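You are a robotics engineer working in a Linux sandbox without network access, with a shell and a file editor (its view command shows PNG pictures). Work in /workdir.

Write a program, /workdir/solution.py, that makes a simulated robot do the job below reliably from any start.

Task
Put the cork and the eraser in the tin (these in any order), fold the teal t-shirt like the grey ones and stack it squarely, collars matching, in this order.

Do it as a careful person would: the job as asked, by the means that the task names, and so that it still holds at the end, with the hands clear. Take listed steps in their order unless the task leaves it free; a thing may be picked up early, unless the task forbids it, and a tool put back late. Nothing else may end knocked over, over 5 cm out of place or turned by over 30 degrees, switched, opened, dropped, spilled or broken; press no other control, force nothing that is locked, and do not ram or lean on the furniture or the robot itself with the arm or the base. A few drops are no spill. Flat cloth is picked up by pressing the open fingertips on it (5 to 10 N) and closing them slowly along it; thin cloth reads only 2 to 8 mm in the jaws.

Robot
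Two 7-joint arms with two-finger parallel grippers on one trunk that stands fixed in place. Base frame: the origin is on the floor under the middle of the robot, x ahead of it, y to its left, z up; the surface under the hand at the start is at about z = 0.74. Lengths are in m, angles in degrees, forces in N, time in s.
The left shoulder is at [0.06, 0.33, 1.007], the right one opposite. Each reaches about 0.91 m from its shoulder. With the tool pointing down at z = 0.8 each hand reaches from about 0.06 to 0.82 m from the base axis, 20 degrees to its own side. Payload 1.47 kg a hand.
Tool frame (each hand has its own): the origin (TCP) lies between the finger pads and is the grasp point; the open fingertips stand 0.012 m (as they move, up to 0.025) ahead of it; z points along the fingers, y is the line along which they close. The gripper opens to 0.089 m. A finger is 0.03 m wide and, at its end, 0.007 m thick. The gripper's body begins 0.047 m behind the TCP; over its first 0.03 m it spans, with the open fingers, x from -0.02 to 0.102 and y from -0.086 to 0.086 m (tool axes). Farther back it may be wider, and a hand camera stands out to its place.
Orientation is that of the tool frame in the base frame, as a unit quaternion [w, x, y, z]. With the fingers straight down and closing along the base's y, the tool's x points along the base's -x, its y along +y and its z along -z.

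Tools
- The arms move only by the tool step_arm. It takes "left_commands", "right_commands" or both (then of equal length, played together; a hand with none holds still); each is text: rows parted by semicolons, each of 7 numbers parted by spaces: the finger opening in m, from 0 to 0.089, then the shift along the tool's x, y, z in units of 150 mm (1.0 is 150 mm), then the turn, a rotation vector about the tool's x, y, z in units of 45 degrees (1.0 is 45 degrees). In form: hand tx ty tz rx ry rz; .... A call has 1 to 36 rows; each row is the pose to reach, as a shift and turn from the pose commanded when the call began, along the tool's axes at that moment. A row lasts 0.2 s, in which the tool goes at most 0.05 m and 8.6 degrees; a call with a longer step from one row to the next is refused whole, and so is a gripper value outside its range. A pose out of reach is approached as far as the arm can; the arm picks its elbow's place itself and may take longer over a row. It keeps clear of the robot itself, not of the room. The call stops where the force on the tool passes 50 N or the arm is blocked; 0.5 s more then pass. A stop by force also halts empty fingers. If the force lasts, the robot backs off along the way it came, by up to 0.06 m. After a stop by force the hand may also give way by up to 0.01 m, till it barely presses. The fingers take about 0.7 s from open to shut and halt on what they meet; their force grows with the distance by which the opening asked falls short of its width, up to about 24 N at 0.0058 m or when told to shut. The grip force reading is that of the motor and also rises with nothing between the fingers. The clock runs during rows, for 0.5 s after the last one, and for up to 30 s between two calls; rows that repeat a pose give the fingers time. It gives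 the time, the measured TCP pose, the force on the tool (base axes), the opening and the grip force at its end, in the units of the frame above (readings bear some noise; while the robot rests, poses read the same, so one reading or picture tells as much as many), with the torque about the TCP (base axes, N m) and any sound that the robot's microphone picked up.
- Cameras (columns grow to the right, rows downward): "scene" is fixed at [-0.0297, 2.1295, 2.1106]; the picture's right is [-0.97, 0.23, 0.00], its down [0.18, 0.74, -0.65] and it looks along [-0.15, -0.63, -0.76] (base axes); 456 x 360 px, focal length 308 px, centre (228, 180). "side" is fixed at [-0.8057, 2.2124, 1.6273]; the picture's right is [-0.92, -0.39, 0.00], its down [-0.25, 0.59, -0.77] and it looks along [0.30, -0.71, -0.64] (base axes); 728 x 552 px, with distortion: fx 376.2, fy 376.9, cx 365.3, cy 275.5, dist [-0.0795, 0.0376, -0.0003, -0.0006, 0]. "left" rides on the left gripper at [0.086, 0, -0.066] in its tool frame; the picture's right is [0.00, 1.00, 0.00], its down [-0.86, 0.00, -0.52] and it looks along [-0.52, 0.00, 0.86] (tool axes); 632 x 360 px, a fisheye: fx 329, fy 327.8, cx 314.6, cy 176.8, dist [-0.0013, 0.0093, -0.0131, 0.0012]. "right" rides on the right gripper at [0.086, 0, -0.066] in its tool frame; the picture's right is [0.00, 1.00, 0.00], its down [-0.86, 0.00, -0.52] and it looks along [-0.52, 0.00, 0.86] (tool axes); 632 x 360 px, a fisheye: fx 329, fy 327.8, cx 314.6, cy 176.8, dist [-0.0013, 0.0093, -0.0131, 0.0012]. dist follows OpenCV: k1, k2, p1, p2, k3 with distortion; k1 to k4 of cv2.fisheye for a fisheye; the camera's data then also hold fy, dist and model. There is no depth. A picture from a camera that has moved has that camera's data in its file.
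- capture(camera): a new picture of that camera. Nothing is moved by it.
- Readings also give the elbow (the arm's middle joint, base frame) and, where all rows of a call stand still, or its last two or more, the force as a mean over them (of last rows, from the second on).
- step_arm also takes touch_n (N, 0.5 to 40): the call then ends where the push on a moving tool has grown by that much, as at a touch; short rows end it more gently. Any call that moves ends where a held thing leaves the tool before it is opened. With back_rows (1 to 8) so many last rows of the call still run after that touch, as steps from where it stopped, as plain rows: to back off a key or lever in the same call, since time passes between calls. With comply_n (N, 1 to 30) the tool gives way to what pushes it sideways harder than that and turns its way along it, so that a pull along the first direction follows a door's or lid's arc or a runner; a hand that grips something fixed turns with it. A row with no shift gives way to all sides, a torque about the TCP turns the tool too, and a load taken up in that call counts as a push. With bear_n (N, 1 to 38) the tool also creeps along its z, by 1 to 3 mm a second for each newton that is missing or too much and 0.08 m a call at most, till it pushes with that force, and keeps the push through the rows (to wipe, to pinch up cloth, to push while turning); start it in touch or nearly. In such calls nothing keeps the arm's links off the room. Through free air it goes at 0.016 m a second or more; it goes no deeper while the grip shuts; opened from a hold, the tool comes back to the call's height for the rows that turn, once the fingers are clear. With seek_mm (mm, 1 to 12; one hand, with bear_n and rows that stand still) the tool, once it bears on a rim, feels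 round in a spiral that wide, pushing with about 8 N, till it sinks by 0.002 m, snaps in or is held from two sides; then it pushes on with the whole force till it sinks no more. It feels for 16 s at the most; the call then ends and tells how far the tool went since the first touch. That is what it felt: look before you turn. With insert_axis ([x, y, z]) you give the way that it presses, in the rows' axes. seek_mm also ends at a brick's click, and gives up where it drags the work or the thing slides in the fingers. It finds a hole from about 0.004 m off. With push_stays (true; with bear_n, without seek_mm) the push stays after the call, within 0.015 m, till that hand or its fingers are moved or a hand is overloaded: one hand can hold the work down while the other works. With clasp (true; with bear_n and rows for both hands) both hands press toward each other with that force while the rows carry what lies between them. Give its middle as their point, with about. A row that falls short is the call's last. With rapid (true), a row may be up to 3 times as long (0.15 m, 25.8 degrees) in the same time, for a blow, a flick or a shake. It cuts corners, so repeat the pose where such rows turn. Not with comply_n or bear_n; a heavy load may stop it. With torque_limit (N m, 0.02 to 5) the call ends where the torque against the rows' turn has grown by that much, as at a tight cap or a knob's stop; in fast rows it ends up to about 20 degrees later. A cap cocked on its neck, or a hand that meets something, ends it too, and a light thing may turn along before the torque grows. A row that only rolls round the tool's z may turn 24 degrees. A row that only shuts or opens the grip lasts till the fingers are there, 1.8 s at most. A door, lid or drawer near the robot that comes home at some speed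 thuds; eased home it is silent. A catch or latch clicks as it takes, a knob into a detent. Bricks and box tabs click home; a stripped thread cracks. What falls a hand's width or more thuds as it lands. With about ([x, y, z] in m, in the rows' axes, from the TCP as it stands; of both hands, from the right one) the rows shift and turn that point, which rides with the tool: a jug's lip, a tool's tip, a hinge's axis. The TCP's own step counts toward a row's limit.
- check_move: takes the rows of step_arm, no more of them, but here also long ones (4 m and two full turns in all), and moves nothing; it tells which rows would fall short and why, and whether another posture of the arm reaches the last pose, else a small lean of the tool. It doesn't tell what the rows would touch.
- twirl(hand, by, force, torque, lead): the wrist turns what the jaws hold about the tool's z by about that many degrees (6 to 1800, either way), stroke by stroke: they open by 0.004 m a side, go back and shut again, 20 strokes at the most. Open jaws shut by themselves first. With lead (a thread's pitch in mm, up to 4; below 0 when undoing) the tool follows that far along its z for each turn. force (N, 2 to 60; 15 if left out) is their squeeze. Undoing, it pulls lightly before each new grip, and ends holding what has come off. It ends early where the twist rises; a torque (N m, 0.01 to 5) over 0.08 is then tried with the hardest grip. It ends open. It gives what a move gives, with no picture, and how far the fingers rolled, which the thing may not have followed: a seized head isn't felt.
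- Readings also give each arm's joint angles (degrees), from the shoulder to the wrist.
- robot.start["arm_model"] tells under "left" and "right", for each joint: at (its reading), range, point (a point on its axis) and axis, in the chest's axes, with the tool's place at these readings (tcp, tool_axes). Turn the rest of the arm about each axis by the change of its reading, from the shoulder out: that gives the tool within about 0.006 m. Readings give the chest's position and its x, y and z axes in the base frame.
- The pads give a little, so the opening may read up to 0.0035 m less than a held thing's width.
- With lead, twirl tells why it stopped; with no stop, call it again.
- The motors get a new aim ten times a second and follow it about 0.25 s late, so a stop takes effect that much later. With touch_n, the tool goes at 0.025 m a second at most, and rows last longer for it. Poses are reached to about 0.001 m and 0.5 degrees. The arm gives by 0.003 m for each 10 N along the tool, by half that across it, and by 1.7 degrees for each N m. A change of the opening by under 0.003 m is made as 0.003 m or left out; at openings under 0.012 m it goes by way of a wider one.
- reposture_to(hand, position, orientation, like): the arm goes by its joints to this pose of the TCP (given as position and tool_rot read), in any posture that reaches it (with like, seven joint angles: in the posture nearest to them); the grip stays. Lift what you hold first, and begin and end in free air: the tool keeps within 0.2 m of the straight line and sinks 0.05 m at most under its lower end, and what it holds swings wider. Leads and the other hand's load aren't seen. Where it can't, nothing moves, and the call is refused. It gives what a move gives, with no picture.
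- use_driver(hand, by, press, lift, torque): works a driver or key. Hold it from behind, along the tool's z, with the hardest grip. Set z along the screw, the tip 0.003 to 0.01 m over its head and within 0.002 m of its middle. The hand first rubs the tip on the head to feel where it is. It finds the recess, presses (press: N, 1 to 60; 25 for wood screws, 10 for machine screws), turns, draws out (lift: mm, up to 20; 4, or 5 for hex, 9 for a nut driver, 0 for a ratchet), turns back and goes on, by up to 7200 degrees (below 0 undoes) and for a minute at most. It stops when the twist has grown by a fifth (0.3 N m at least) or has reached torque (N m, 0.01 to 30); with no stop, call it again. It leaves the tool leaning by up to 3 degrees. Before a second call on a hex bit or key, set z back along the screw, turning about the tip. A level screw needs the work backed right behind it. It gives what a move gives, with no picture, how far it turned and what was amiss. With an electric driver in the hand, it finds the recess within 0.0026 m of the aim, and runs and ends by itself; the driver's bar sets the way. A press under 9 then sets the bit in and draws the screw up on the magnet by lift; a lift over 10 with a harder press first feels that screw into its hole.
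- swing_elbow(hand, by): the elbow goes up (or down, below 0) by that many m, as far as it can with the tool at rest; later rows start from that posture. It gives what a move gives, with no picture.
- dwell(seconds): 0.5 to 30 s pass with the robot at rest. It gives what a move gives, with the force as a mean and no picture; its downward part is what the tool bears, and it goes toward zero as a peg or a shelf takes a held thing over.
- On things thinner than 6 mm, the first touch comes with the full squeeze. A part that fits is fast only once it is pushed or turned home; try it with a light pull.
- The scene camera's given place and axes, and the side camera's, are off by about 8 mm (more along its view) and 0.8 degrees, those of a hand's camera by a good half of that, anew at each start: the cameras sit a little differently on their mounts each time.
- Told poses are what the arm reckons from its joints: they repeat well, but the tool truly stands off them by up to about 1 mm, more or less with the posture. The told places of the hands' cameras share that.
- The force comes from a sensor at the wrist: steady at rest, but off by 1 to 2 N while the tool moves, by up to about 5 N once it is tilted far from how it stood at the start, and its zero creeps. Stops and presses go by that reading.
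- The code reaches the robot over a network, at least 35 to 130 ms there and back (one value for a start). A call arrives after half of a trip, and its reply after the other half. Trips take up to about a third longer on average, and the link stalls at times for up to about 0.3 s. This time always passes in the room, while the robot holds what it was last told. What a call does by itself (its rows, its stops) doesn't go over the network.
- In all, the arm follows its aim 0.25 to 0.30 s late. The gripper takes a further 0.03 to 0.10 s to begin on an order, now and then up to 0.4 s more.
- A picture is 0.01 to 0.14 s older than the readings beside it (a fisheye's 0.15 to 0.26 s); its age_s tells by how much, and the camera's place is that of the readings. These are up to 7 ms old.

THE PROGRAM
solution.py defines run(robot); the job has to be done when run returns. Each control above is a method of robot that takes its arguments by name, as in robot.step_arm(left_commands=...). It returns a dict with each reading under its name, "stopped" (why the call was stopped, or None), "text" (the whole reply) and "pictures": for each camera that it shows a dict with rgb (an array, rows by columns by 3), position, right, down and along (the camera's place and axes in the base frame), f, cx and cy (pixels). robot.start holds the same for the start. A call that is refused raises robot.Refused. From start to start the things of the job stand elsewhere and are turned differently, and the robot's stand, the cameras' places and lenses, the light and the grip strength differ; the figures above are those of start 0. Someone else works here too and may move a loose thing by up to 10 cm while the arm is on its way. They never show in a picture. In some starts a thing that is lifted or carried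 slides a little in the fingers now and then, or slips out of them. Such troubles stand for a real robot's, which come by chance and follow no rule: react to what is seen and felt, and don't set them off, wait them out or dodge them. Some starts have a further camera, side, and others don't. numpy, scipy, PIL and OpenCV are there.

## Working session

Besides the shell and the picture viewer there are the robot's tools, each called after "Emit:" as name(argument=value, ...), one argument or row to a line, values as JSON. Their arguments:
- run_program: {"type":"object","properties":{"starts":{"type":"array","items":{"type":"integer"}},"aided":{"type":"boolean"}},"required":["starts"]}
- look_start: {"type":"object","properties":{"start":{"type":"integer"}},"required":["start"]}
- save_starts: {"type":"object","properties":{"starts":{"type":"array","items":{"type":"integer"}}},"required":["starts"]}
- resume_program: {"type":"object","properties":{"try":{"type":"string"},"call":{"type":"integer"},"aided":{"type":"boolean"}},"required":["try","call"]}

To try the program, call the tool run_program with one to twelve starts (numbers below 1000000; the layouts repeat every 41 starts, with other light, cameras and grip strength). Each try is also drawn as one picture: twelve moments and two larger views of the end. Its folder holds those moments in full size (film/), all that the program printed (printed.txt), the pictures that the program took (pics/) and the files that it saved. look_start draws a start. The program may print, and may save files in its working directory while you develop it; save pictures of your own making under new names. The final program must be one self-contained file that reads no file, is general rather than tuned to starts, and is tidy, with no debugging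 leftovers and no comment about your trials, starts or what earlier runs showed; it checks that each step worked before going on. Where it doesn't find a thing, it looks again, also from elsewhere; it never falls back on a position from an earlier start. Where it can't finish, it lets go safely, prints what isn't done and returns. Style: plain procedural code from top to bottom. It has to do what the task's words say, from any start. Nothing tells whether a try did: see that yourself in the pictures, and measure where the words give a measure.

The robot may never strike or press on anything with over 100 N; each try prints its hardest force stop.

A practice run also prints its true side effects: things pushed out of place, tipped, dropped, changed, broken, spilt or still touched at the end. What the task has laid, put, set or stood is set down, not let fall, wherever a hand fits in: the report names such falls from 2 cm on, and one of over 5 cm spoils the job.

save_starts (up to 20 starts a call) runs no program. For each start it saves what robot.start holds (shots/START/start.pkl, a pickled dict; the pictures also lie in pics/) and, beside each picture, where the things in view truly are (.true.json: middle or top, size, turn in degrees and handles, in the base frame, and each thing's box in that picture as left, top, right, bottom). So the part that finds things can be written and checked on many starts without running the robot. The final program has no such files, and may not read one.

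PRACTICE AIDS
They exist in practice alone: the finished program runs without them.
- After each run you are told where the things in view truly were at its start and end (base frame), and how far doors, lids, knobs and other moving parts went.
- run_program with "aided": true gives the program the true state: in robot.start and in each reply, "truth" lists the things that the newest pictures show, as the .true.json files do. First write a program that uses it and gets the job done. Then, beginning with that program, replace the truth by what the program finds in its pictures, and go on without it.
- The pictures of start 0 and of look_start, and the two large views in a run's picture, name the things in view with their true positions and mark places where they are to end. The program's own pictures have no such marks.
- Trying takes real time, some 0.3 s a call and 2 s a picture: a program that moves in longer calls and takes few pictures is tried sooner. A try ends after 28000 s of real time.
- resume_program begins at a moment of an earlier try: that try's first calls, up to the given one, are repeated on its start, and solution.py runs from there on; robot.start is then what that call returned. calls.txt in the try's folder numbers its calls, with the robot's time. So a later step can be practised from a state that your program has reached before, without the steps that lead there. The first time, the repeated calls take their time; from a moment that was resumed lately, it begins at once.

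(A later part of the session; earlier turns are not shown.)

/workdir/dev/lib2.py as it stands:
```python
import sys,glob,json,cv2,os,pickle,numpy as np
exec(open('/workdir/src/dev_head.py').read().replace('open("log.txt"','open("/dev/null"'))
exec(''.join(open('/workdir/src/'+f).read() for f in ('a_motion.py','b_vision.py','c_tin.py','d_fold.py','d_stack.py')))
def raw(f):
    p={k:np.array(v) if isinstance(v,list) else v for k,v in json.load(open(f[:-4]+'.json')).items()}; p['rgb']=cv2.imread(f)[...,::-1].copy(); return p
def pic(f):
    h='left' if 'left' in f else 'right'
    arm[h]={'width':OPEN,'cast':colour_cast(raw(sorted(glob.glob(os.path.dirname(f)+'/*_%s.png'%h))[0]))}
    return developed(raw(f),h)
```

View /workdir/dev/m3.jpg

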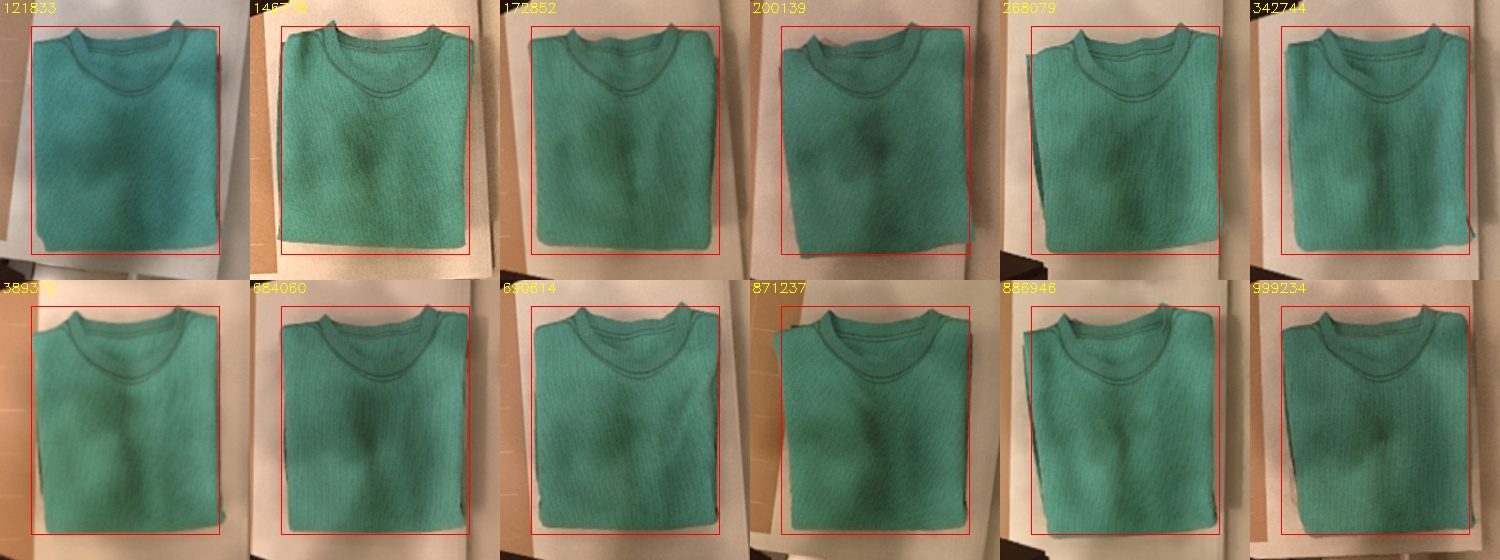

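View /workdir/runs/083_start200139/film.png

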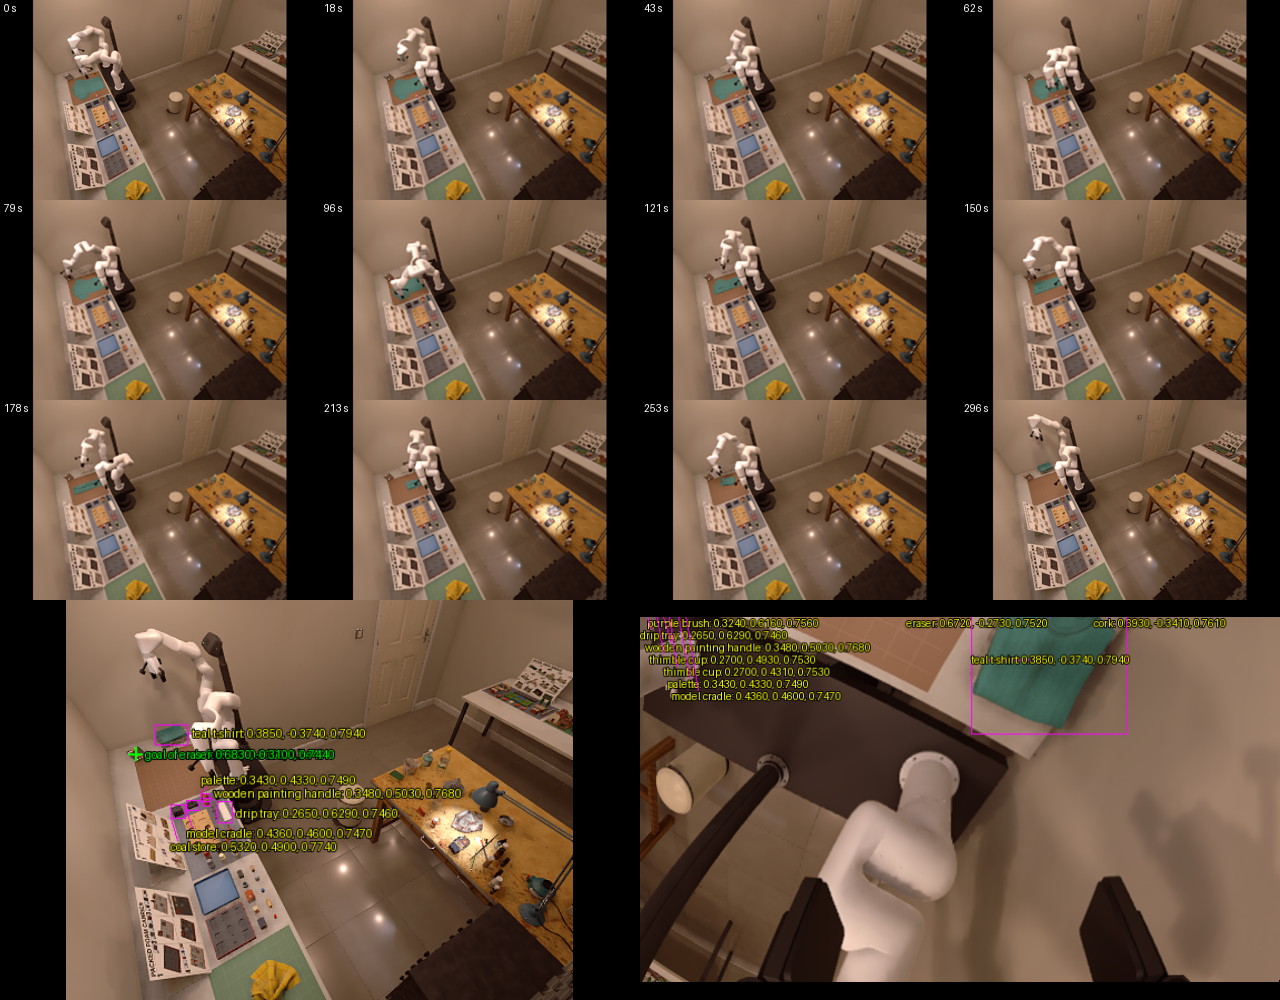

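Emit:
run_program(
  starts=[620021,218357,338106,922377,398875,853084,714931,875562,663067,418739,442899,373294],
)

```text
start 620021: the program ran to its end; ended at 295 s after 156 calls; force stops 0; side effects: none; picture: runs/084_start620021/film.png
truly, at the start (base frame, m): cork middle [0.479, -0.307, 0.757], turned -143.0 degrees; tin top [0.665, -0.447, 0.744], turned -74.0 degrees; eraser middle [0.447, 0.236, 0.748], turned -69.0 degrees; teal t-shirt middle [0.471, -0.03, 0.742], its own corners (two of the hem, then the upper outer ends) [[0.24, -0.196, 0.742], [0.239, 0.137, 0.742], [0.586, 0.223, 0.743], [0.586, -0.282, 0.743]], the middle of its top edge [0.674, -0.03, 0.742], 100% lying open; folded grey t-shirt middle [0.4, -0.467, 0.771], turned -82.0 degrees; folded grey t-shirt middle [0.412, -0.456, 0.75], turned -84.0 degrees; palette middle [0.343, 0.333, 0.749], turned -90.0 degrees; thimble cup middle [0.27, 0.331, 0.753], turned -90.0 degrees; model cradle middle [0.436, 0.36, 0.747], turned -90.0 degrees
truly, at the end (base frame, m): cork middle [0.679, -0.476, 0.761], turned -160.0 degrees; tin top [0.665, -0.447, 0.744], turned -74.0 degrees; eraser middle [0.659, -0.406, 0.752], turned 173.0 degrees; teal t-shirt middle [0.394, -0.462, 0.794], its own corners (two of the hem, then the upper outer ends) [[0.489, -0.424, 0.792], [0.478, -0.49, 0.788], [0.424, -0.409, 0.802], [0.408, -0.387, 0.804]], the middle of its top edge [0.503, -0.449, 0.786], 27% lying open; red round brush middle [0.282, 0.722, 0.756], turned 1.0 degrees; purple brush middle [0.324, 0.516, 0.756], turned 1.0 degrees; drip tray middle [0.265, 0.529, 0.746], turned -90.0 degrees; red round brush middle [0.324, 0.722, 0.756], turned 1.0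 degrees; wooden painting handle middle [0.348, 0.403, 0.768], turned -90.0 degrees; stubby brown paint pot middle [0.385, 0.827, 0.775], turned -90.0 degrees; thimble cup middle [0.27, 0.393, 0.753], turned -90.0 degrees; stubby red paint pot middle [0.455, 0.827, 0.775], turned -90.0 degrees; thimble cup middle [0.27, 0.331, 0.753], turned -90.0 degrees; palette middle [0.343, 0.333, 0.749], turned -90.0 degrees

start 218357: the program ran to its end; ended at 306 s after 163 calls; force stops 0; side effects: none; picture: runs/084_start218357/film.png
truly, at the start (base frame, m): cork middle [0.345, -0.155, 0.757], turned 8.0 degrees; tin top [0.743, -0.331, 0.744], turned -113.0 degrees; eraser middle [0.369, 0.288, 0.748], turned -103.0 degrees; teal t-shirt middle [0.521, 0.07, 0.742], its own corners (two of the hem, then the upper outer ends) [[0.29, -0.096, 0.742], [0.289, 0.237, 0.742], [0.636, 0.323, 0.743], [0.636, -0.182, 0.743]], the middle of its top edge [0.724, 0.07, 0.742], 100% lying open; folded grey t-shirt middle [0.48, -0.334, 0.771], turned -94.0 degrees; folded grey t-shirt middle [0.49, -0.334, 0.75], turned -96.0 degrees; model cradle middle [0.486, 0.46, 0.747], turned -90.0 degrees; coal store middle [0.582, 0.49, 0.774], turned -90.0 degrees; palette middle [0.393, 0.433, 0.749], turned -90.0 degrees; wooden painting handle middle [0.398, 0.503, 0.768], turned -90.0 degrees; thimble cup middle [0.32, 0.431, 0.753], turned -90.0 degrees; thimble cup middle [0.32, 0.493, 0.753], turned -90.0 degrees; tin middle [0.743, -0.331, 0.75], turned -113.0 degrees
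truly, at the end (base frame, m): cork middle [0.735, -0.358, 0.761], turned -26.0 degrees; tin top [0.743, -0.331, 0.744], turned -113.0 degrees; eraser middle [0.756, -0.296, 0.752], turned -177.0 degrees; teal t-shirt middle [0.471, -0.336, 0.794], its own corners (two of the hem, then the upper outer ends) [[0.568, -0.3, 0.792], [0.557, -0.382, 0.79], [0.506, -0.292, 0.803], [0.5, -0.286, 0.801]], the middle of its top edge [0.579, -0.339, 0.787], 29% lying open; drip tray middle [0.315, 0.629, 0.746], turned -90.0 degrees; purple brush middle [0.374, 0.616, 0.756], turned 1.0 degrees; thimble cup middle [0.32, 0.493, 0.753], turned -90.0 degrees; wooden painting handle middle [0.398, 0.503, 0.768], turned -90.0 degrees; thimble cup middle [0.32, 0.431, 0.753], turned -90.0 degrees; red round brush middle [0.332, 0.822, 0.756], turned 1.0 degrees; red round brush middle [0.374, 0.822, 0.756], turned 1.0 degrees; palette middle [0.393, 0.433, 0.749], turned -90.0 degrees; model cradle middle [0.486, 0.46, 0.747], turned -90.0 degrees

start 338106: the program ran to its end; ended at 291 s after 153 calls; force stops 0; side effects: none; picture: runs/084_start338106/film.png
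truly, at the start (base frame, m): cork middle [0.42, -0.122, 0.757], turned -55.0 degrees; tin top [0.697, -0.285, 0.744], turned -91.0 degrees; eraser middle [0.256, 0.272, 0.748], turned -64.0 degrees; teal t-shirt middle [0.471, 0.07, 0.742], its own corners (two of the hem, then the upper outer ends) [[0.24, -0.096, 0.742], [0.239, 0.237, 0.742], [0.586, 0.323, 0.743], [0.586, -0.182, 0.743]], the middle of its top edge [0.674, 0.07, 0.742], 100% lying open; folded grey t-shirt middle [0.375, -0.336, 0.771], turned -78.0 degrees; folded grey t-shirt middle [0.385, -0.324, 0.75], turned -81.0 degrees; tin middle [0.697, -0.285, 0.75], turned -91.0 degrees; palette middle [0.343, 0.433, 0.749], turned -90.0 degrees; model cradle middle [0.436, 0.46, 0.747], turned -90.0 degrees; thimble cup middle [0.27, 0.431, 0.753], turned -90.0 degrees; coal store middle [0.532, 0.49, 0.774], turned -90.0 degrees
truly, at the end (base frame, m): cork middle [0.698, -0.318, 0.761], turned -84.0 degrees; tin top [0.697, -0.285, 0.744], turned -91.0 degrees; eraser middle [0.697, -0.255, 0.752], turned -173.0 degrees; teal t-shirt middle [0.365, -0.337, 0.794], its own corners (two of the hem, then the upper outer ends) [[0.444, -0.282, 0.791], [0.45, -0.343, 0.79], [0.383, -0.293, 0.799], [0.379, -0.282, 0.807]], the middle of its top edge [0.477, -0.32, 0.783], 29% lying open; purple brush middle [0.324, 0.616, 0.756], turned 1.0 degrees; drip tray middle [0.265, 0.629, 0.746], turned -90.0 degrees; wooden painting handle middle [0.348, 0.503, 0.768], turned -90.0 degrees; thimble cup middle [0.27, 0.493, 0.753], turned -90.0 degrees; thimble cup middle [0.27, 0.431, 0.753], turned -90.0 degrees; red round brush middle [0.282, 0.822, 0.756], turned 1.0 degrees; palette middle [0.343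, 0.433, 0.749], turned -90.0 degrees; red round brush middle [0.324, 0.822, 0.756], turned 1.0 degrees; model cradle middle [0.436, 0.46, 0.747], turned -90.0 degrees; coal store middle [0.532, 0.49, 0.774], turned -90.0 degrees

start 922377: the program ran to its end; ended at 308 s after 164 calls; force stops 0; side effects: none; picture: runs/084_start922377/film.png
truly, at the start (base frame, m): cork middle [0.401, -0.205, 0.757], turned -32.0 degrees; tin top [0.754, -0.316, 0.744], turned -68.0 degrees; eraser middle [0.349, 0.251, 0.748], turned 150.0 degrees; teal t-shirt middle [0.521, 0.02, 0.742], its own corners (two of the hem, then the upper outer ends) [[0.29, -0.146, 0.742], [0.289, 0.187, 0.742], [0.636, 0.273, 0.743], [0.636, -0.232, 0.743]], the middle of its top edge [0.724, 0.02, 0.742], 100% lying open; folded grey t-shirt middle [0.426, -0.428, 0.771], turned -88.0 degrees; folded grey t-shirt middle [0.436, -0.424, 0.75], turned -91.0 degrees; palette middle [0.393, 0.383, 0.749], turned -90.0 degrees; thimble cup middle [0.32, 0.381, 0.753], turned -90.0 degrees; model cradle middle [0.486, 0.41, 0.747], turned -90.0 degrees
truly, at the end (base frame, m): cork middle [0.771, -0.345, 0.761], turned -54.0 degrees; tin top [0.754, -0.316, 0.744], turned -68.0 degrees; eraser middle [0.744, -0.281, 0.752], turned 4.0 degrees; teal t-shirt middle [0.419, -0.426, 0.794], its own corners (two of the hem, then the upper outer ends) [[0.513, -0.381, 0.792], [0.51, -0.443, 0.792], [0.45, -0.369, 0.803], [0.448, -0.368, 0.8]], the middle of its top edge [0.526, -0.434, 0.786], 27% lying open; drip tray middle [0.315, 0.579, 0.746], turned -90.0 degrees; purple brush middle [0.374, 0.566, 0.756], turned 1.0 degrees; red round brush middle [0.332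, 0.772, 0.756], turned 1.0 degrees; thimble cup middle [0.32, 0.443, 0.753], turned -90.0 degrees; red round brush middle [0.374, 0.772, 0.756], turned 1.0 degrees; wooden painting handle middle [0.398, 0.453, 0.768], turned -90.0 degrees; thimble cup middle [0.32, 0.381, 0.753], turned -90.0 degrees; palette middle [0.393, 0.383, 0.749], turned -90.0 degrees; stubby brown paint pot middle [0.435, 0.877, 0.775], turned -90.0 degrees

start 398875: the program ran to its end; ended at 336 s after 181 calls; force stops 0; side effects: none; picture: runs/084_start398875/film.png
truly, at the start (base frame, m): cork middle [0.444, -0.175, 0.757], turned -88.0 degrees; tin top [0.723, -0.33, 0.744], turned -90.0 degrees; eraser middle [0.453, 0.243, 0.748], turned -109.0 degrees; teal t-shirt middle [0.571, 0.02, 0.742], its own corners (two of the hem, then the upper outer ends) [[0.34, -0.146, 0.742], [0.339, 0.187, 0.742], [0.686, 0.273, 0.743], [0.686, -0.232, 0.743]], the middle of its top edge [0.774, 0.02, 0.742], 100% lying open; folded grey t-shirt middle [0.505, -0.376, 0.771], turned -92.0 degrees; folded grey t-shirt middle [0.515, -0.375, 0.75], turned -94.0 degrees; palette middle [0.443, 0.383, 0.749], turned -90.0 degrees; thimble cup middle [0.37, 0.381, 0.753], turned -90.0 degrees; model cradle middle [0.536, 0.41, 0.747], turned -90.0 degrees; wooden painting handle middle [0.448, 0.453, 0.768], turned -90.0 degrees; thimble cup middle [0.37, 0.443, 0.753], turned -90.0 degrees
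truly, at the end (base frame, m): cork middle [0.726, -0.36, 0.761], turned -106.0 degrees; tin top [0.723, -0.33, 0.744], turned -90.0 degrees; eraser middle [0.725, -0.291, 0.752], turned -176.0 degrees; teal t-shirt middle [0.496, -0.377, 0.794], its own corners (two of the hem, then the upper outer ends) [[0.595, -0.341, 0.791], [0.58, -0.407, 0.79], [0.539, -0.331, 0.796], [0.504, -0.363, 0.798]], the middle of its top edge [0.604, -0.38, 0.783], 28% lying open; drip tray middle [0.365, 0.579, 0.746], turned -90.0 degrees; purple brush middle [0.424, 0.566, 0.756], turned 1.0 degrees; red round brush middle [0.382, 0.772, 0.756], turned 1.0 degrees; thimble cup middle [0.37, 0.443, 0.753], turned -90.0 degrees; red round brush middle [0.424, 0.772, 0.756], turned 1.0 degrees; wooden painting handle middle [0.448, 0.453, 0.768], turned -90.0 degrees; thimble cup middle [0.37, 0.381, 0.753], turned -90.0 degrees; palette middle [0.443, 0.383, 0.749], turned -90.0 degrees

start 853084: the program ran to its end; ended at 303 s after 163 calls; force stops 0; side effects: none; picture: runs/084_start853084/film.png
truly, at the start (base frame, m): cork middle [0.359, -0.199, 0.757], turned -80.0 degrees; tin top [0.779, -0.291, 0.744], turned -88.0 degrees; eraser middle [0.372, 0.331, 0.748], turned -95.0 degrees; teal t-shirt middle [0.521, 0.07, 0.742], its own corners (two of the hem, then the upper outer ends) [[0.29, -0.097, 0.742], [0.29, 0.236, 0.742], [0.636, 0.322, 0.743], [0.636, -0.182, 0.743]], the middle of its top edge [0.724, 0.07, 0.742], 100% lying open; folded grey t-shirt middle [0.45, -0.368, 0.771], turned -89.0 degrees; folded grey t-shirt middle [0.46, -0.364, 0.75], turned -91.0 degrees; palette middle [0.393, 0.433, 0.749], turned -90.0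 degrees; thimble cup middle [0.32, 0.431, 0.753], turned -90.0 degrees; model cradle middle [0.486, 0.46, 0.747], turned -90.0 degrees; wooden painting handle middle [0.398, 0.503, 0.768], turned -90.0 degrees; coal store middle [0.582, 0.49, 0.774], turned -90.0 degrees; thimble cup middle [0.32, 0.493, 0.753], turned -90.0 degrees
truly, at the end (base frame, m): cork middle [0.785, -0.32, 0.761], turned -103.0 degrees; tin top [0.779, -0.291, 0.744], turned -88.0 degrees; eraser middle [0.781, -0.254, 0.752], turned -174.0 degrees; teal t-shirt middle [0.44, -0.368, 0.794], its own corners (two of the hem, then the upper outer ends) [[0.535, -0.329, 0.792], [0.53, -0.382, 0.794], [0.465, -0.326, 0.799], [0.461, -0.312, 0.805]], the middle of its top edge [0.549, -0.365, 0.785], 27% lying open; drip tray middle [0.315, 0.629, 0.746], turned -90.0 degrees; purple brush middle [0.374, 0.616, 0.756], turned 1.0 degrees; thimble cup middle [0.32, 0.493, 0.753], turned -90.0 degrees; wooden painting handle middle [0.398, 0.503, 0.768], turned -90.0 degrees; thimble cup middle [0.32, 0.431, 0.753], turned -90.0 degrees; red round brush middle [0.332, 0.822, 0.756], turned 1.0 degrees; red round brush middle [0.374, 0.822, 0.756], turned 1.0 degrees; palette middle [0.393, 0.433, 0.749], turned -90.0 degrees; model cradle middle [0.486, 0.46, 0.747], turned -90.0 degrees

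start 714931: the program ran to its end; ended at 302 s after 156 calls; force stops 0; side effects: none; picture: runs/084_start714931/film.png
truly, at the start (base frame, m): cork middle [0.265, -0.117, 0.757], turned -174.0 degrees; tin top [0.688, -0.297, 0.744], turned -62.0 degrees; eraser middle [0.324, 0.283, 0.748], turned 16.0 degrees; teal t-shirt middle [0.471, 0.07, 0.742], its own corners (two of the hem, then the upper outer ends) [[0.24, -0.096, 0.742], [0.239, 0.237, 0.742], [0.586, 0.323, 0.743], [0.586, -0.182, 0.743]], the middle of its top edge [0.674, 0.07, 0.742], 100% lying open; folded grey t-shirt middle [0.398, -0.367, 0.771], turned -93.0 degrees; folded grey t-shirt middle [0.408, -0.367, 0.75], turned -95.0 degrees; tin middle [0.688, -0.297, 0.75], turned -62.0 degrees
truly, at the end (base frame, m): cork middle [0.714, -0.328, 0.761], turned 143.0 degrees; tin top [0.688, -0.297, 0.744], turned -62.0 degrees; eraser middle [0.673, -0.264, 0.752], turned 6.0 degrees; teal t-shirt middle [0.392, -0.365, 0.794], its own corners (two of the hem, then the upper outer ends) [[0.488, -0.336, 0.792], [0.472, -0.394, 0.794], [0.435, -0.322, 0.803], [0.419, -0.303, 0.803]], the middle of its top edge [0.501, -0.377, 0.783], 27% lying open; purple brush middle [0.324, 0.616, 0.756], turned 1.0 degrees; drip tray middle [0.265, 0.629, 0.746], turned -90.0 degrees; wooden painting handle middle [0.348, 0.503, 0.768], turned -90.0 degrees; thimble cup middle [0.27, 0.493, 0.753], turned -90.0 degrees; thimble cup middle [0.27, 0.431, 0.753], turned -90.0 degrees; red round brush middle [0.282, 0.822, 0.756], turned 1.0 degrees; palette middle [0.343, 0.433, 0.749], turned -90.0 degrees; red round brush middle [0.324, 0.822, 0.756], turned 1.0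 degrees; model cradle middle [0.436, 0.46, 0.747], turned -90.0 degrees; coal store middle [0.532, 0.49, 0.774], turned -90.0 degrees

start 875562: the program ran to its end; ended at 332 s after 166 calls; force stops 0; side effects: none; picture: runs/084_start875562/film.png
truly, at the start (base frame, m): cork middle [0.388, -0.223, 0.757], turned -51.0 degrees; tin top [0.759, -0.398, 0.744], turned -112.0 degrees; eraser middle [0.423, 0.314, 0.748], turned 24.0 degrees; teal t-shirt middle [0.571, 0.02, 0.742], its own corners (two of the hem, then the upper outer ends) [[0.34, -0.146, 0.742], [0.339, 0.187, 0.742], [0.686, 0.273, 0.743], [0.686, -0.232, 0.743]], the middle of its top edge [0.774, 0.02, 0.742], 100% lying open; folded grey t-shirt middle [0.5, -0.417, 0.771], turned -89.0 degrees; palette middle [0.443, 0.383, 0.749], turned -90.0 degrees; thimble cup middle [0.37, 0.381, 0.753], turned -90.0 degrees; folded grey t-shirt middle [0.51, -0.413, 0.75], turned -91.0 degrees; model cradle middle [0.536, 0.41, 0.747], turned -90.0 degrees; wooden painting handle middle [0.448, 0.453, 0.768], turned -90.0 degrees; thimble cup middle [0.37, 0.443, 0.753], turned -90.0 degrees; coal store middle [0.632, 0.44, 0.774], turned -90.0 degrees
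truly, at the end (base frame, m): cork middle [0.753, -0.425, 0.761], turned -76.0 degrees; tin top [0.759, -0.398, 0.744], turned -112.0 degrees; eraser middle [0.772, -0.362, 0.752], turned -3.0 degrees; teal t-shirt middle [0.494, -0.415, 0.794], its own corners (two of the hem, then the upper outer ends) [[0.588, -0.383, 0.792], [0.572, -0.446, 0.789], [0.53, -0.367, 0.8], [0.52, -0.348, 0.806]], the middle of its top edge [0.6, -0.412, 0.784], 26% lying open; drip tray middle [0.365, 0.579, 0.746], turned -90.0 degrees; purple brush middle [0.424, 0.566, 0.756], turned 1.0 degrees; red round brush middle [0.382, 0.772, 0.756], turned 1.0 degrees; thimble cup middle [0.37, 0.443, 0.753], turned -90.0 degrees; red round brush middle [0.424, 0.772, 0.756], turned 1.0 degrees; wooden painting handle middle [0.448, 0.453, 0.768], turned -90.0 degrees; thimble cup middle [0.37, 0.381, 0.753], turned -90.0 degrees; palette middle [0.443, 0.383, 0.749], turned -90.0 degrees

start 663067: the program ran to its end; ended at 320 s after 164 calls; force stops 0; side effects: none; picture: runs/084_start663067/film.png
truly, at the start (base frame, m): cork middle [0.438, -0.161, 0.757], turned -108.0 degrees; tin top [0.797, -0.28, 0.744], turned -110.0 degrees; eraser middle [0.433, 0.347, 0.748], turned -50.0 degrees; teal t-shirt middle [0.521, 0.07, 0.742], its own corners (two of the hem, then the upper outer ends) [[0.29, -0.096, 0.742], [0.289, 0.237, 0.742], [0.636, 0.323, 0.743], [0.636, -0.182, 0.743]], the middle of its top edge [0.724, 0.07, 0.742], 100% lying open; folded grey t-shirt middle [0.533, -0.335, 0.771], turned -65.0 degrees; folded grey t-shirt middle [0.54, -0.329, 0.75], turned -67.0 degrees; palette middle [0.393, 0.433, 0.749], turned -90.0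 degrees; thimble cup middle [0.32, 0.431, 0.753], turned -90.0 degrees; model cradle middle [0.486, 0.46, 0.747], turned -90.0 degrees; wooden painting handle middle [0.398, 0.503, 0.768], turned -90.0 degrees; thimble cup middle [0.32, 0.493, 0.753], turned -90.0 degrees; coal store middle [0.582, 0.49, 0.774], turned -90.0 degrees
truly, at the end (base frame, m): cork middle [0.79, -0.31, 0.761], turned -131.0 degrees; tin top [0.797, -0.28, 0.744], turned -110.0 degrees; eraser middle [0.808, -0.245, 0.752], turned -83.0 degrees; teal t-shirt middle [0.527, -0.339, 0.794], its own corners (two of the hem, then the upper outer ends) [[0.598, -0.262, 0.792], [0.618, -0.317, 0.797], [0.539, -0.28, 0.803], [0.513, -0.267, 0.81]], the middle of its top edge [0.63, -0.298, 0.788], 28% lying open; drip tray middle [0.315, 0.629, 0.746], turned -90.0 degrees; purple brush middle [0.374, 0.616, 0.756], turned 1.0 degrees; thimble cup middle [0.32, 0.493, 0.753], turned -90.0 degrees; wooden painting handle middle [0.398, 0.503, 0.768], turned -90.0 degrees; thimble cup middle [0.32, 0.431, 0.753], turned -90.0 degrees; red round brush middle [0.332, 0.822, 0.756], turned 1.0 degrees; red round brush middle [0.374, 0.822, 0.756], turned 1.0 degrees; palette middle [0.393, 0.433, 0.749], turned -90.0 degrees; model cradle middle [0.486, 0.46, 0.747], turned -90.0 degrees

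start 418739: the program ran to its end; ended at 296 s after 156 calls; force stops 0; side effects: none; picture: runs/084_start418739/film.png
truly, at the start (base frame, m): cork middle [0.467, -0.181, 0.757], turned -3.0 degrees; tin top [0.648, -0.386, 0.744], turned -112.0 degrees; eraser middle [0.38, 0.222, 0.748], turned 20.0 degrees; teal t-shirt middle [0.471, 0.02, 0.742], its own corners (two of the hem, then the upper outer ends) [[0.24, -0.146, 0.742], [0.239, 0.187, 0.742], [0.586, 0.273, 0.743], [0.586, -0.232, 0.743]], the middle of its top edge [0.674, 0.02, 0.742], 100% lying open; folded grey t-shirt middle [0.378, -0.423, 0.771], turned -88.0 degrees; folded grey t-shirt middle [0.388, -0.419, 0.75], turned -91.0 degrees; tin middle [0.648, -0.386, 0.75], turned -112.0 degrees; palette middle [0.343, 0.383, 0.749], turned -90.0 degrees; model cradle middle [0.436, 0.41, 0.747], turned -90.0 degrees; coal store middle [0.532, 0.44, 0.774], turned -90.0 degrees; thimble cup middle [0.27, 0.381, 0.753], turned -90.0 degrees
truly, at the end (base frame, m): cork middle [0.637, -0.413, 0.761], turned -31.0 degrees; tin top [0.648, -0.386, 0.744], turned -112.0 degrees; eraser middle [0.662, -0.349, 0.752], turned -2.0 degrees; teal t-shirt middle [0.369, -0.422, 0.793], its own corners (two of the hem, then the upper outer ends) [[0.464, -0.381, 0.792], [0.462, -0.434, 0.795], [0.403, -0.372, 0.803], [0.372, -0.359, 0.805]], the middle of its top edge [0.477, -0.423, 0.787], 27% lying open; purple brush middle [0.324, 0.566, 0.756], turned 1.0 degrees; drip tray middle [0.265, 0.579, 0.746], turned -90.0 degrees; red round brush middle [0.282, 0.772, 0.756], turned 1.0 degrees; red round brush middle [0.324, 0.772, 0.756], turned 1.0 degrees; wooden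 painting handle middle [0.348, 0.453, 0.768], turned -90.0 degrees; thimble cup middle [0.27, 0.443, 0.753], turned -90.0 degrees; thimble cup middle [0.27, 0.381, 0.753], turned -90.0 degrees; palette middle [0.343, 0.383, 0.749], turned -90.0 degrees; stubby brown paint pot middle [0.385, 0.877, 0.775], turned -90.0 degrees; model cradle middle [0.436, 0.41, 0.747], turned -90.0 degrees

start 442899: the program ran to its end; ended at 319 s after 165 calls; force stops 0; side effects: none; picture: runs/084_start442899/film.png
truly, at the start (base frame, m): cork middle [0.369, -0.204, 0.757], turned 112.0 degrees; tin top [0.724, -0.339, 0.744], turned -77.0 degrees; eraser middle [0.496, 0.338, 0.748], turned 33.0 degrees; teal t-shirt middle [0.571, 0.07, 0.742], its own corners (two of the hem, then the upper outer ends) [[0.34, -0.097, 0.742], [0.34, 0.236, 0.742], [0.686, 0.322, 0.743], [0.686, -0.182, 0.743]], the middle of its top edge [0.774, 0.07, 0.742], 100% lying open; folded grey t-shirt middle [0.5, -0.368, 0.771], turned -89.0 degrees; folded grey t-shirt middle [0.51, -0.364, 0.75], turned -91.0 degrees; palette middle [0.443, 0.433, 0.749], turned -90.0 degrees; model cradle middle [0.536, 0.46, 0.747], turned -90.0 degrees; thimble cup middle [0.37, 0.431, 0.753], turned -90.0 degrees; coal store middle [0.632, 0.49, 0.774], turned -90.0 degrees; wooden painting handle middle [0.448, 0.503, 0.768], turned -90.0 degrees; thimble cup middle [0.37, 0.493, 0.753], turned -90.0 degrees; tin middle [0.724, -0.339, 0.75], turned -77.0 degrees
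truly, at the end (base frame, m): cork middle [0.738, -0.369, 0.761], turned 87.0 degrees; tin top [0.724, -0.339, 0.744], turned -77.0 degrees; eraser middle [0.717, -0.302, 0.752], turned 2.0 degrees; teal t-shirt middle [0.489, -0.367, 0.793], its own corners (two of the hem, then the upper outer ends) [[0.583, -0.327, 0.792], [0.579, -0.381, 0.793], [0.515, -0.319, 0.802], [0.506, -0.313, 0.805]], the middle of its top edge [0.598, -0.369, 0.786], 27% lying open; drip tray middle [0.365, 0.629, 0.746], turned -90.0 degrees; purple brush middle [0.424, 0.616, 0.756], turned 1.0 degrees; thimble cup middle [0.37, 0.493, 0.753], turned -90.0 degrees; wooden painting handle middle [0.448, 0.503, 0.768], turned -90.0 degrees; thimble cup middle [0.37, 0.431, 0.753], turned -90.0 degrees; red round brush middle [0.382, 0.822, 0.756], turned 1.0 degrees; red round brush middle [0.424, 0.822, 0.756], turned 1.0 degrees; palette middle [0.443, 0.433, 0.749], turned -90.0 degrees

start 373294: the program ran to its end; ended at 307 s after 156 calls; force stops 0; side effects: none; picture: runs/084_start373294/film.png
truly, at the start (base frame, m): cork middle [0.266, -0.164, 0.757], turned -95.0 degrees; tin top [0.647, -0.295, 0.744], turned -103.0 degrees; eraser middle [0.405, 0.318, 0.748], turned -56.0 degrees; teal t-shirt middle [0.471, 0.07, 0.742], its own corners (two of the hem, then the upper outer ends) [[0.24, -0.096, 0.742], [0.239, 0.237, 0.742], [0.586, 0.323, 0.743], [0.586, -0.182, 0.743]], the middle of its top edge [0.674, 0.07, 0.742], 100% lying open; folded grey t-shirt middle [0.355, -0.31, 0.771], turned -97.0 degrees; folded grey t-shirt middle [0.365, -0.314, 0.75], turned -100.0 degrees; palette middle [0.343, 0.433, 0.749], turned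 -90.0 degrees; tin middle [0.647, -0.295, 0.75], turned -103.0 degrees; model cradle middle [0.436, 0.46, 0.747], turned -90.0 degrees; thimble cup middle [0.27, 0.431, 0.753], turned -90.0 degrees; coal store middle [0.532, 0.49, 0.774], turned -90.0 degrees; wooden painting handle middle [0.348, 0.503, 0.768], turned -90.0 degrees
truly, at the end (base frame, m): cork middle [0.645, -0.328, 0.761], turned -118.0 degrees; tin top [0.648, -0.295, 0.744], turned -103.0 degrees; eraser middle [0.653, -0.26, 0.752], turned -173.0 degrees; teal t-shirt middle [0.35, -0.309, 0.794], its own corners (two of the hem, then the upper outer ends) [[0.449, -0.293, 0.792], [0.428, -0.344, 0.791], [0.389, -0.269, 0.801], [0.385, -0.252, 0.805]], the middle of its top edge [0.456, -0.329, 0.784], 28% lying open; purple brush middle [0.324, 0.616, 0.756], turned 1.0 degrees; drip tray middle [0.265, 0.629, 0.746], turned -90.0 degrees; wooden painting handle middle [0.348, 0.503, 0.768], turned -90.0 degrees; thimble cup middle [0.27, 0.493, 0.753], turned -90.0 degrees; thimble cup middle [0.27, 0.431, 0.753], turned -90.0 degrees; red round brush middle [0.282, 0.822, 0.756], turned 1.0 degrees; palette middle [0.343, 0.433, 0.749], turned -90.0 degrees; red round brush middle [0.324, 0.822, 0.756], turned 1.0 degrees; model cradle middle [0.436, 0.46, 0.747], turned -90.0 degrees; coal store middle [0.532, 0.49, 0.774], turned -90.0 degrees
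```

```bash
cd /workdir/dev; cmp ../solution.py solution_083.py && echo same; python3 fin2.py 084 2>&1 | cut -c1-200; echo printed:; cat ../runs/084*/printed.txt; cp m.jpg m3.jpg
```

```text
same
218357 pile 0.48 -0.334 -4.0 size 223 x 190 box 229 x 198 yaw 2.6 beyond (collar fold left right) [-0.  0.  2.  7.] 29 pics
338106 pile 0.375 -0.336 12.0 size 227 x 188 box 230 x 190 yaw 0.2 beyond (collar fold left right) [ 2. -1.  1. -0.] 28 pics
373294 pile 0.355 -0.31 -7.0 size 221 x 184 box 224 x 194 yaw 0.4 beyond (collar fold left right) [-1. -4.  3.  2.] 28 pics
398875 pile 0.505 -0.376 -2.0 size 224 x 185 box 227 x 192 yaw 0.7 beyond (collar fold left right) [-1. -0.  1.  2.] 31 pics
418739 pile 0.378 -0.423 1.0 size 224 x 186 box 232 x 195 yaw 3.7 beyond (collar fold left right) [ 3. -1.  6.  0.] 28 pics
442899 pile 0.5 -0.368 1.0 size 223 x 184 box 229 x 191 yaw 2.7 beyond (collar fold left right) [ 1. -1.  3. -1.] 29 pics
620021 pile 0.4 -0.467 8.0 size 222 x 183 box 226 x 199 yaw -1.0 beyond (collar fold left right) [ 4. -7.  9.  1.] 28 pics
663067 pile 0.533 -0.335 25.0 size 229 x 183 box 234 x 191 yaw 2.3 beyond (collar fold left right) [ 8. -3.  0.  2.] 29 pics
714931 pile 0.398 -0.368 -3.0 size 225 x 182 box 228 x 188 yaw 0.1 beyond (collar fold left right) [ 1. -3.  1. -2.] 29 pics
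853084 pile 0.45 -0.368 1.0 size 225 x 184 box 228 x 190 yaw 1.0 beyond (collar fold left right) [ 1. -2.  0.  0.] 29 pics
875562 pile 0.5 -0.417 1.0 size 223 x 183 box 228 x 200 yaw 2.5 beyond (collar fold left right) [ 2. -3. 13. -3.] 29 pics
922377 pile 0.426 -0.428 2.0 size 221 x 180 box 224 x 198 yaw 1.7 beyond (collar fold left right) [-1. -3.  4.  5.] 29 pics
printed:
```

View /workdir/dev/m3.jpg

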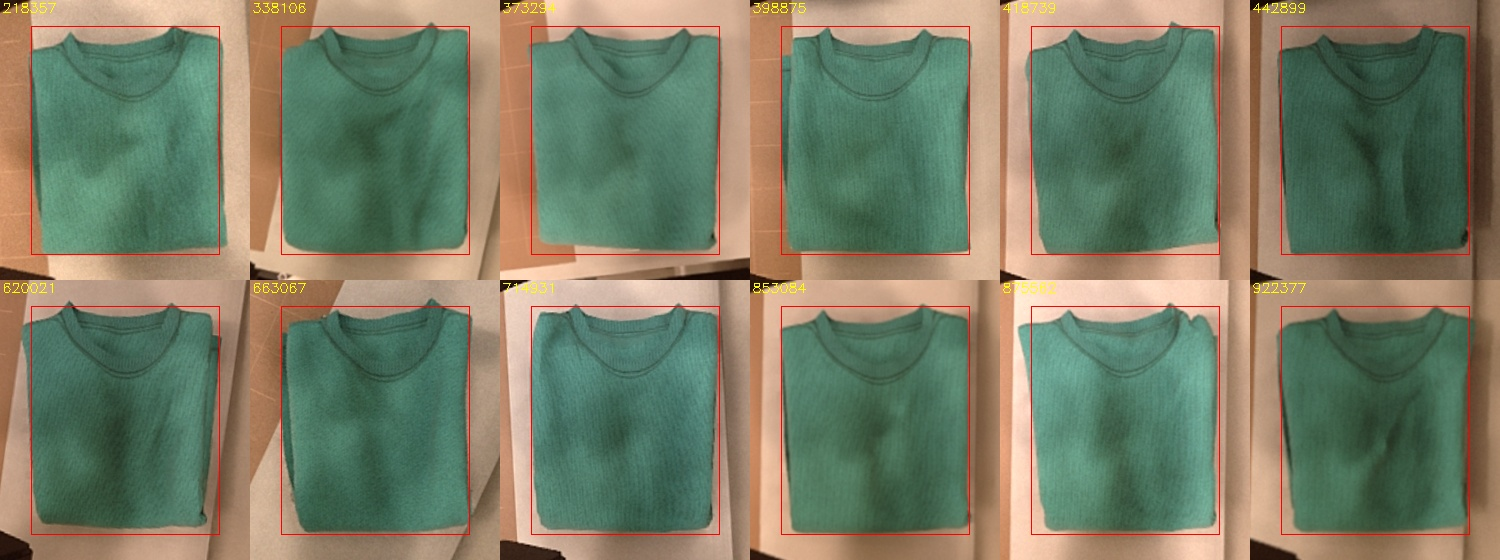

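```bash
cd /workdir && cmp solution.py dev/solution_083.py && echo identical && python3 -c "import ast;ast.parse(open('solution.py').read());print('parses')" && wc -l solution.py && grep -nE "open\(|pickle|truth|imwrite|\.save\(|np\.load|json" solution.py; grep -nE "^(import|from) " solution.py
```

```text
identical
parses
1349 solution.py
8:import itertools
10:import cv2
11:import numpy as np
12:from scipy.ndimage import map_coordinates
13:from scipy.optimize import least_squares, minimize
14:from scipy.spatial.transform import Rotation
```

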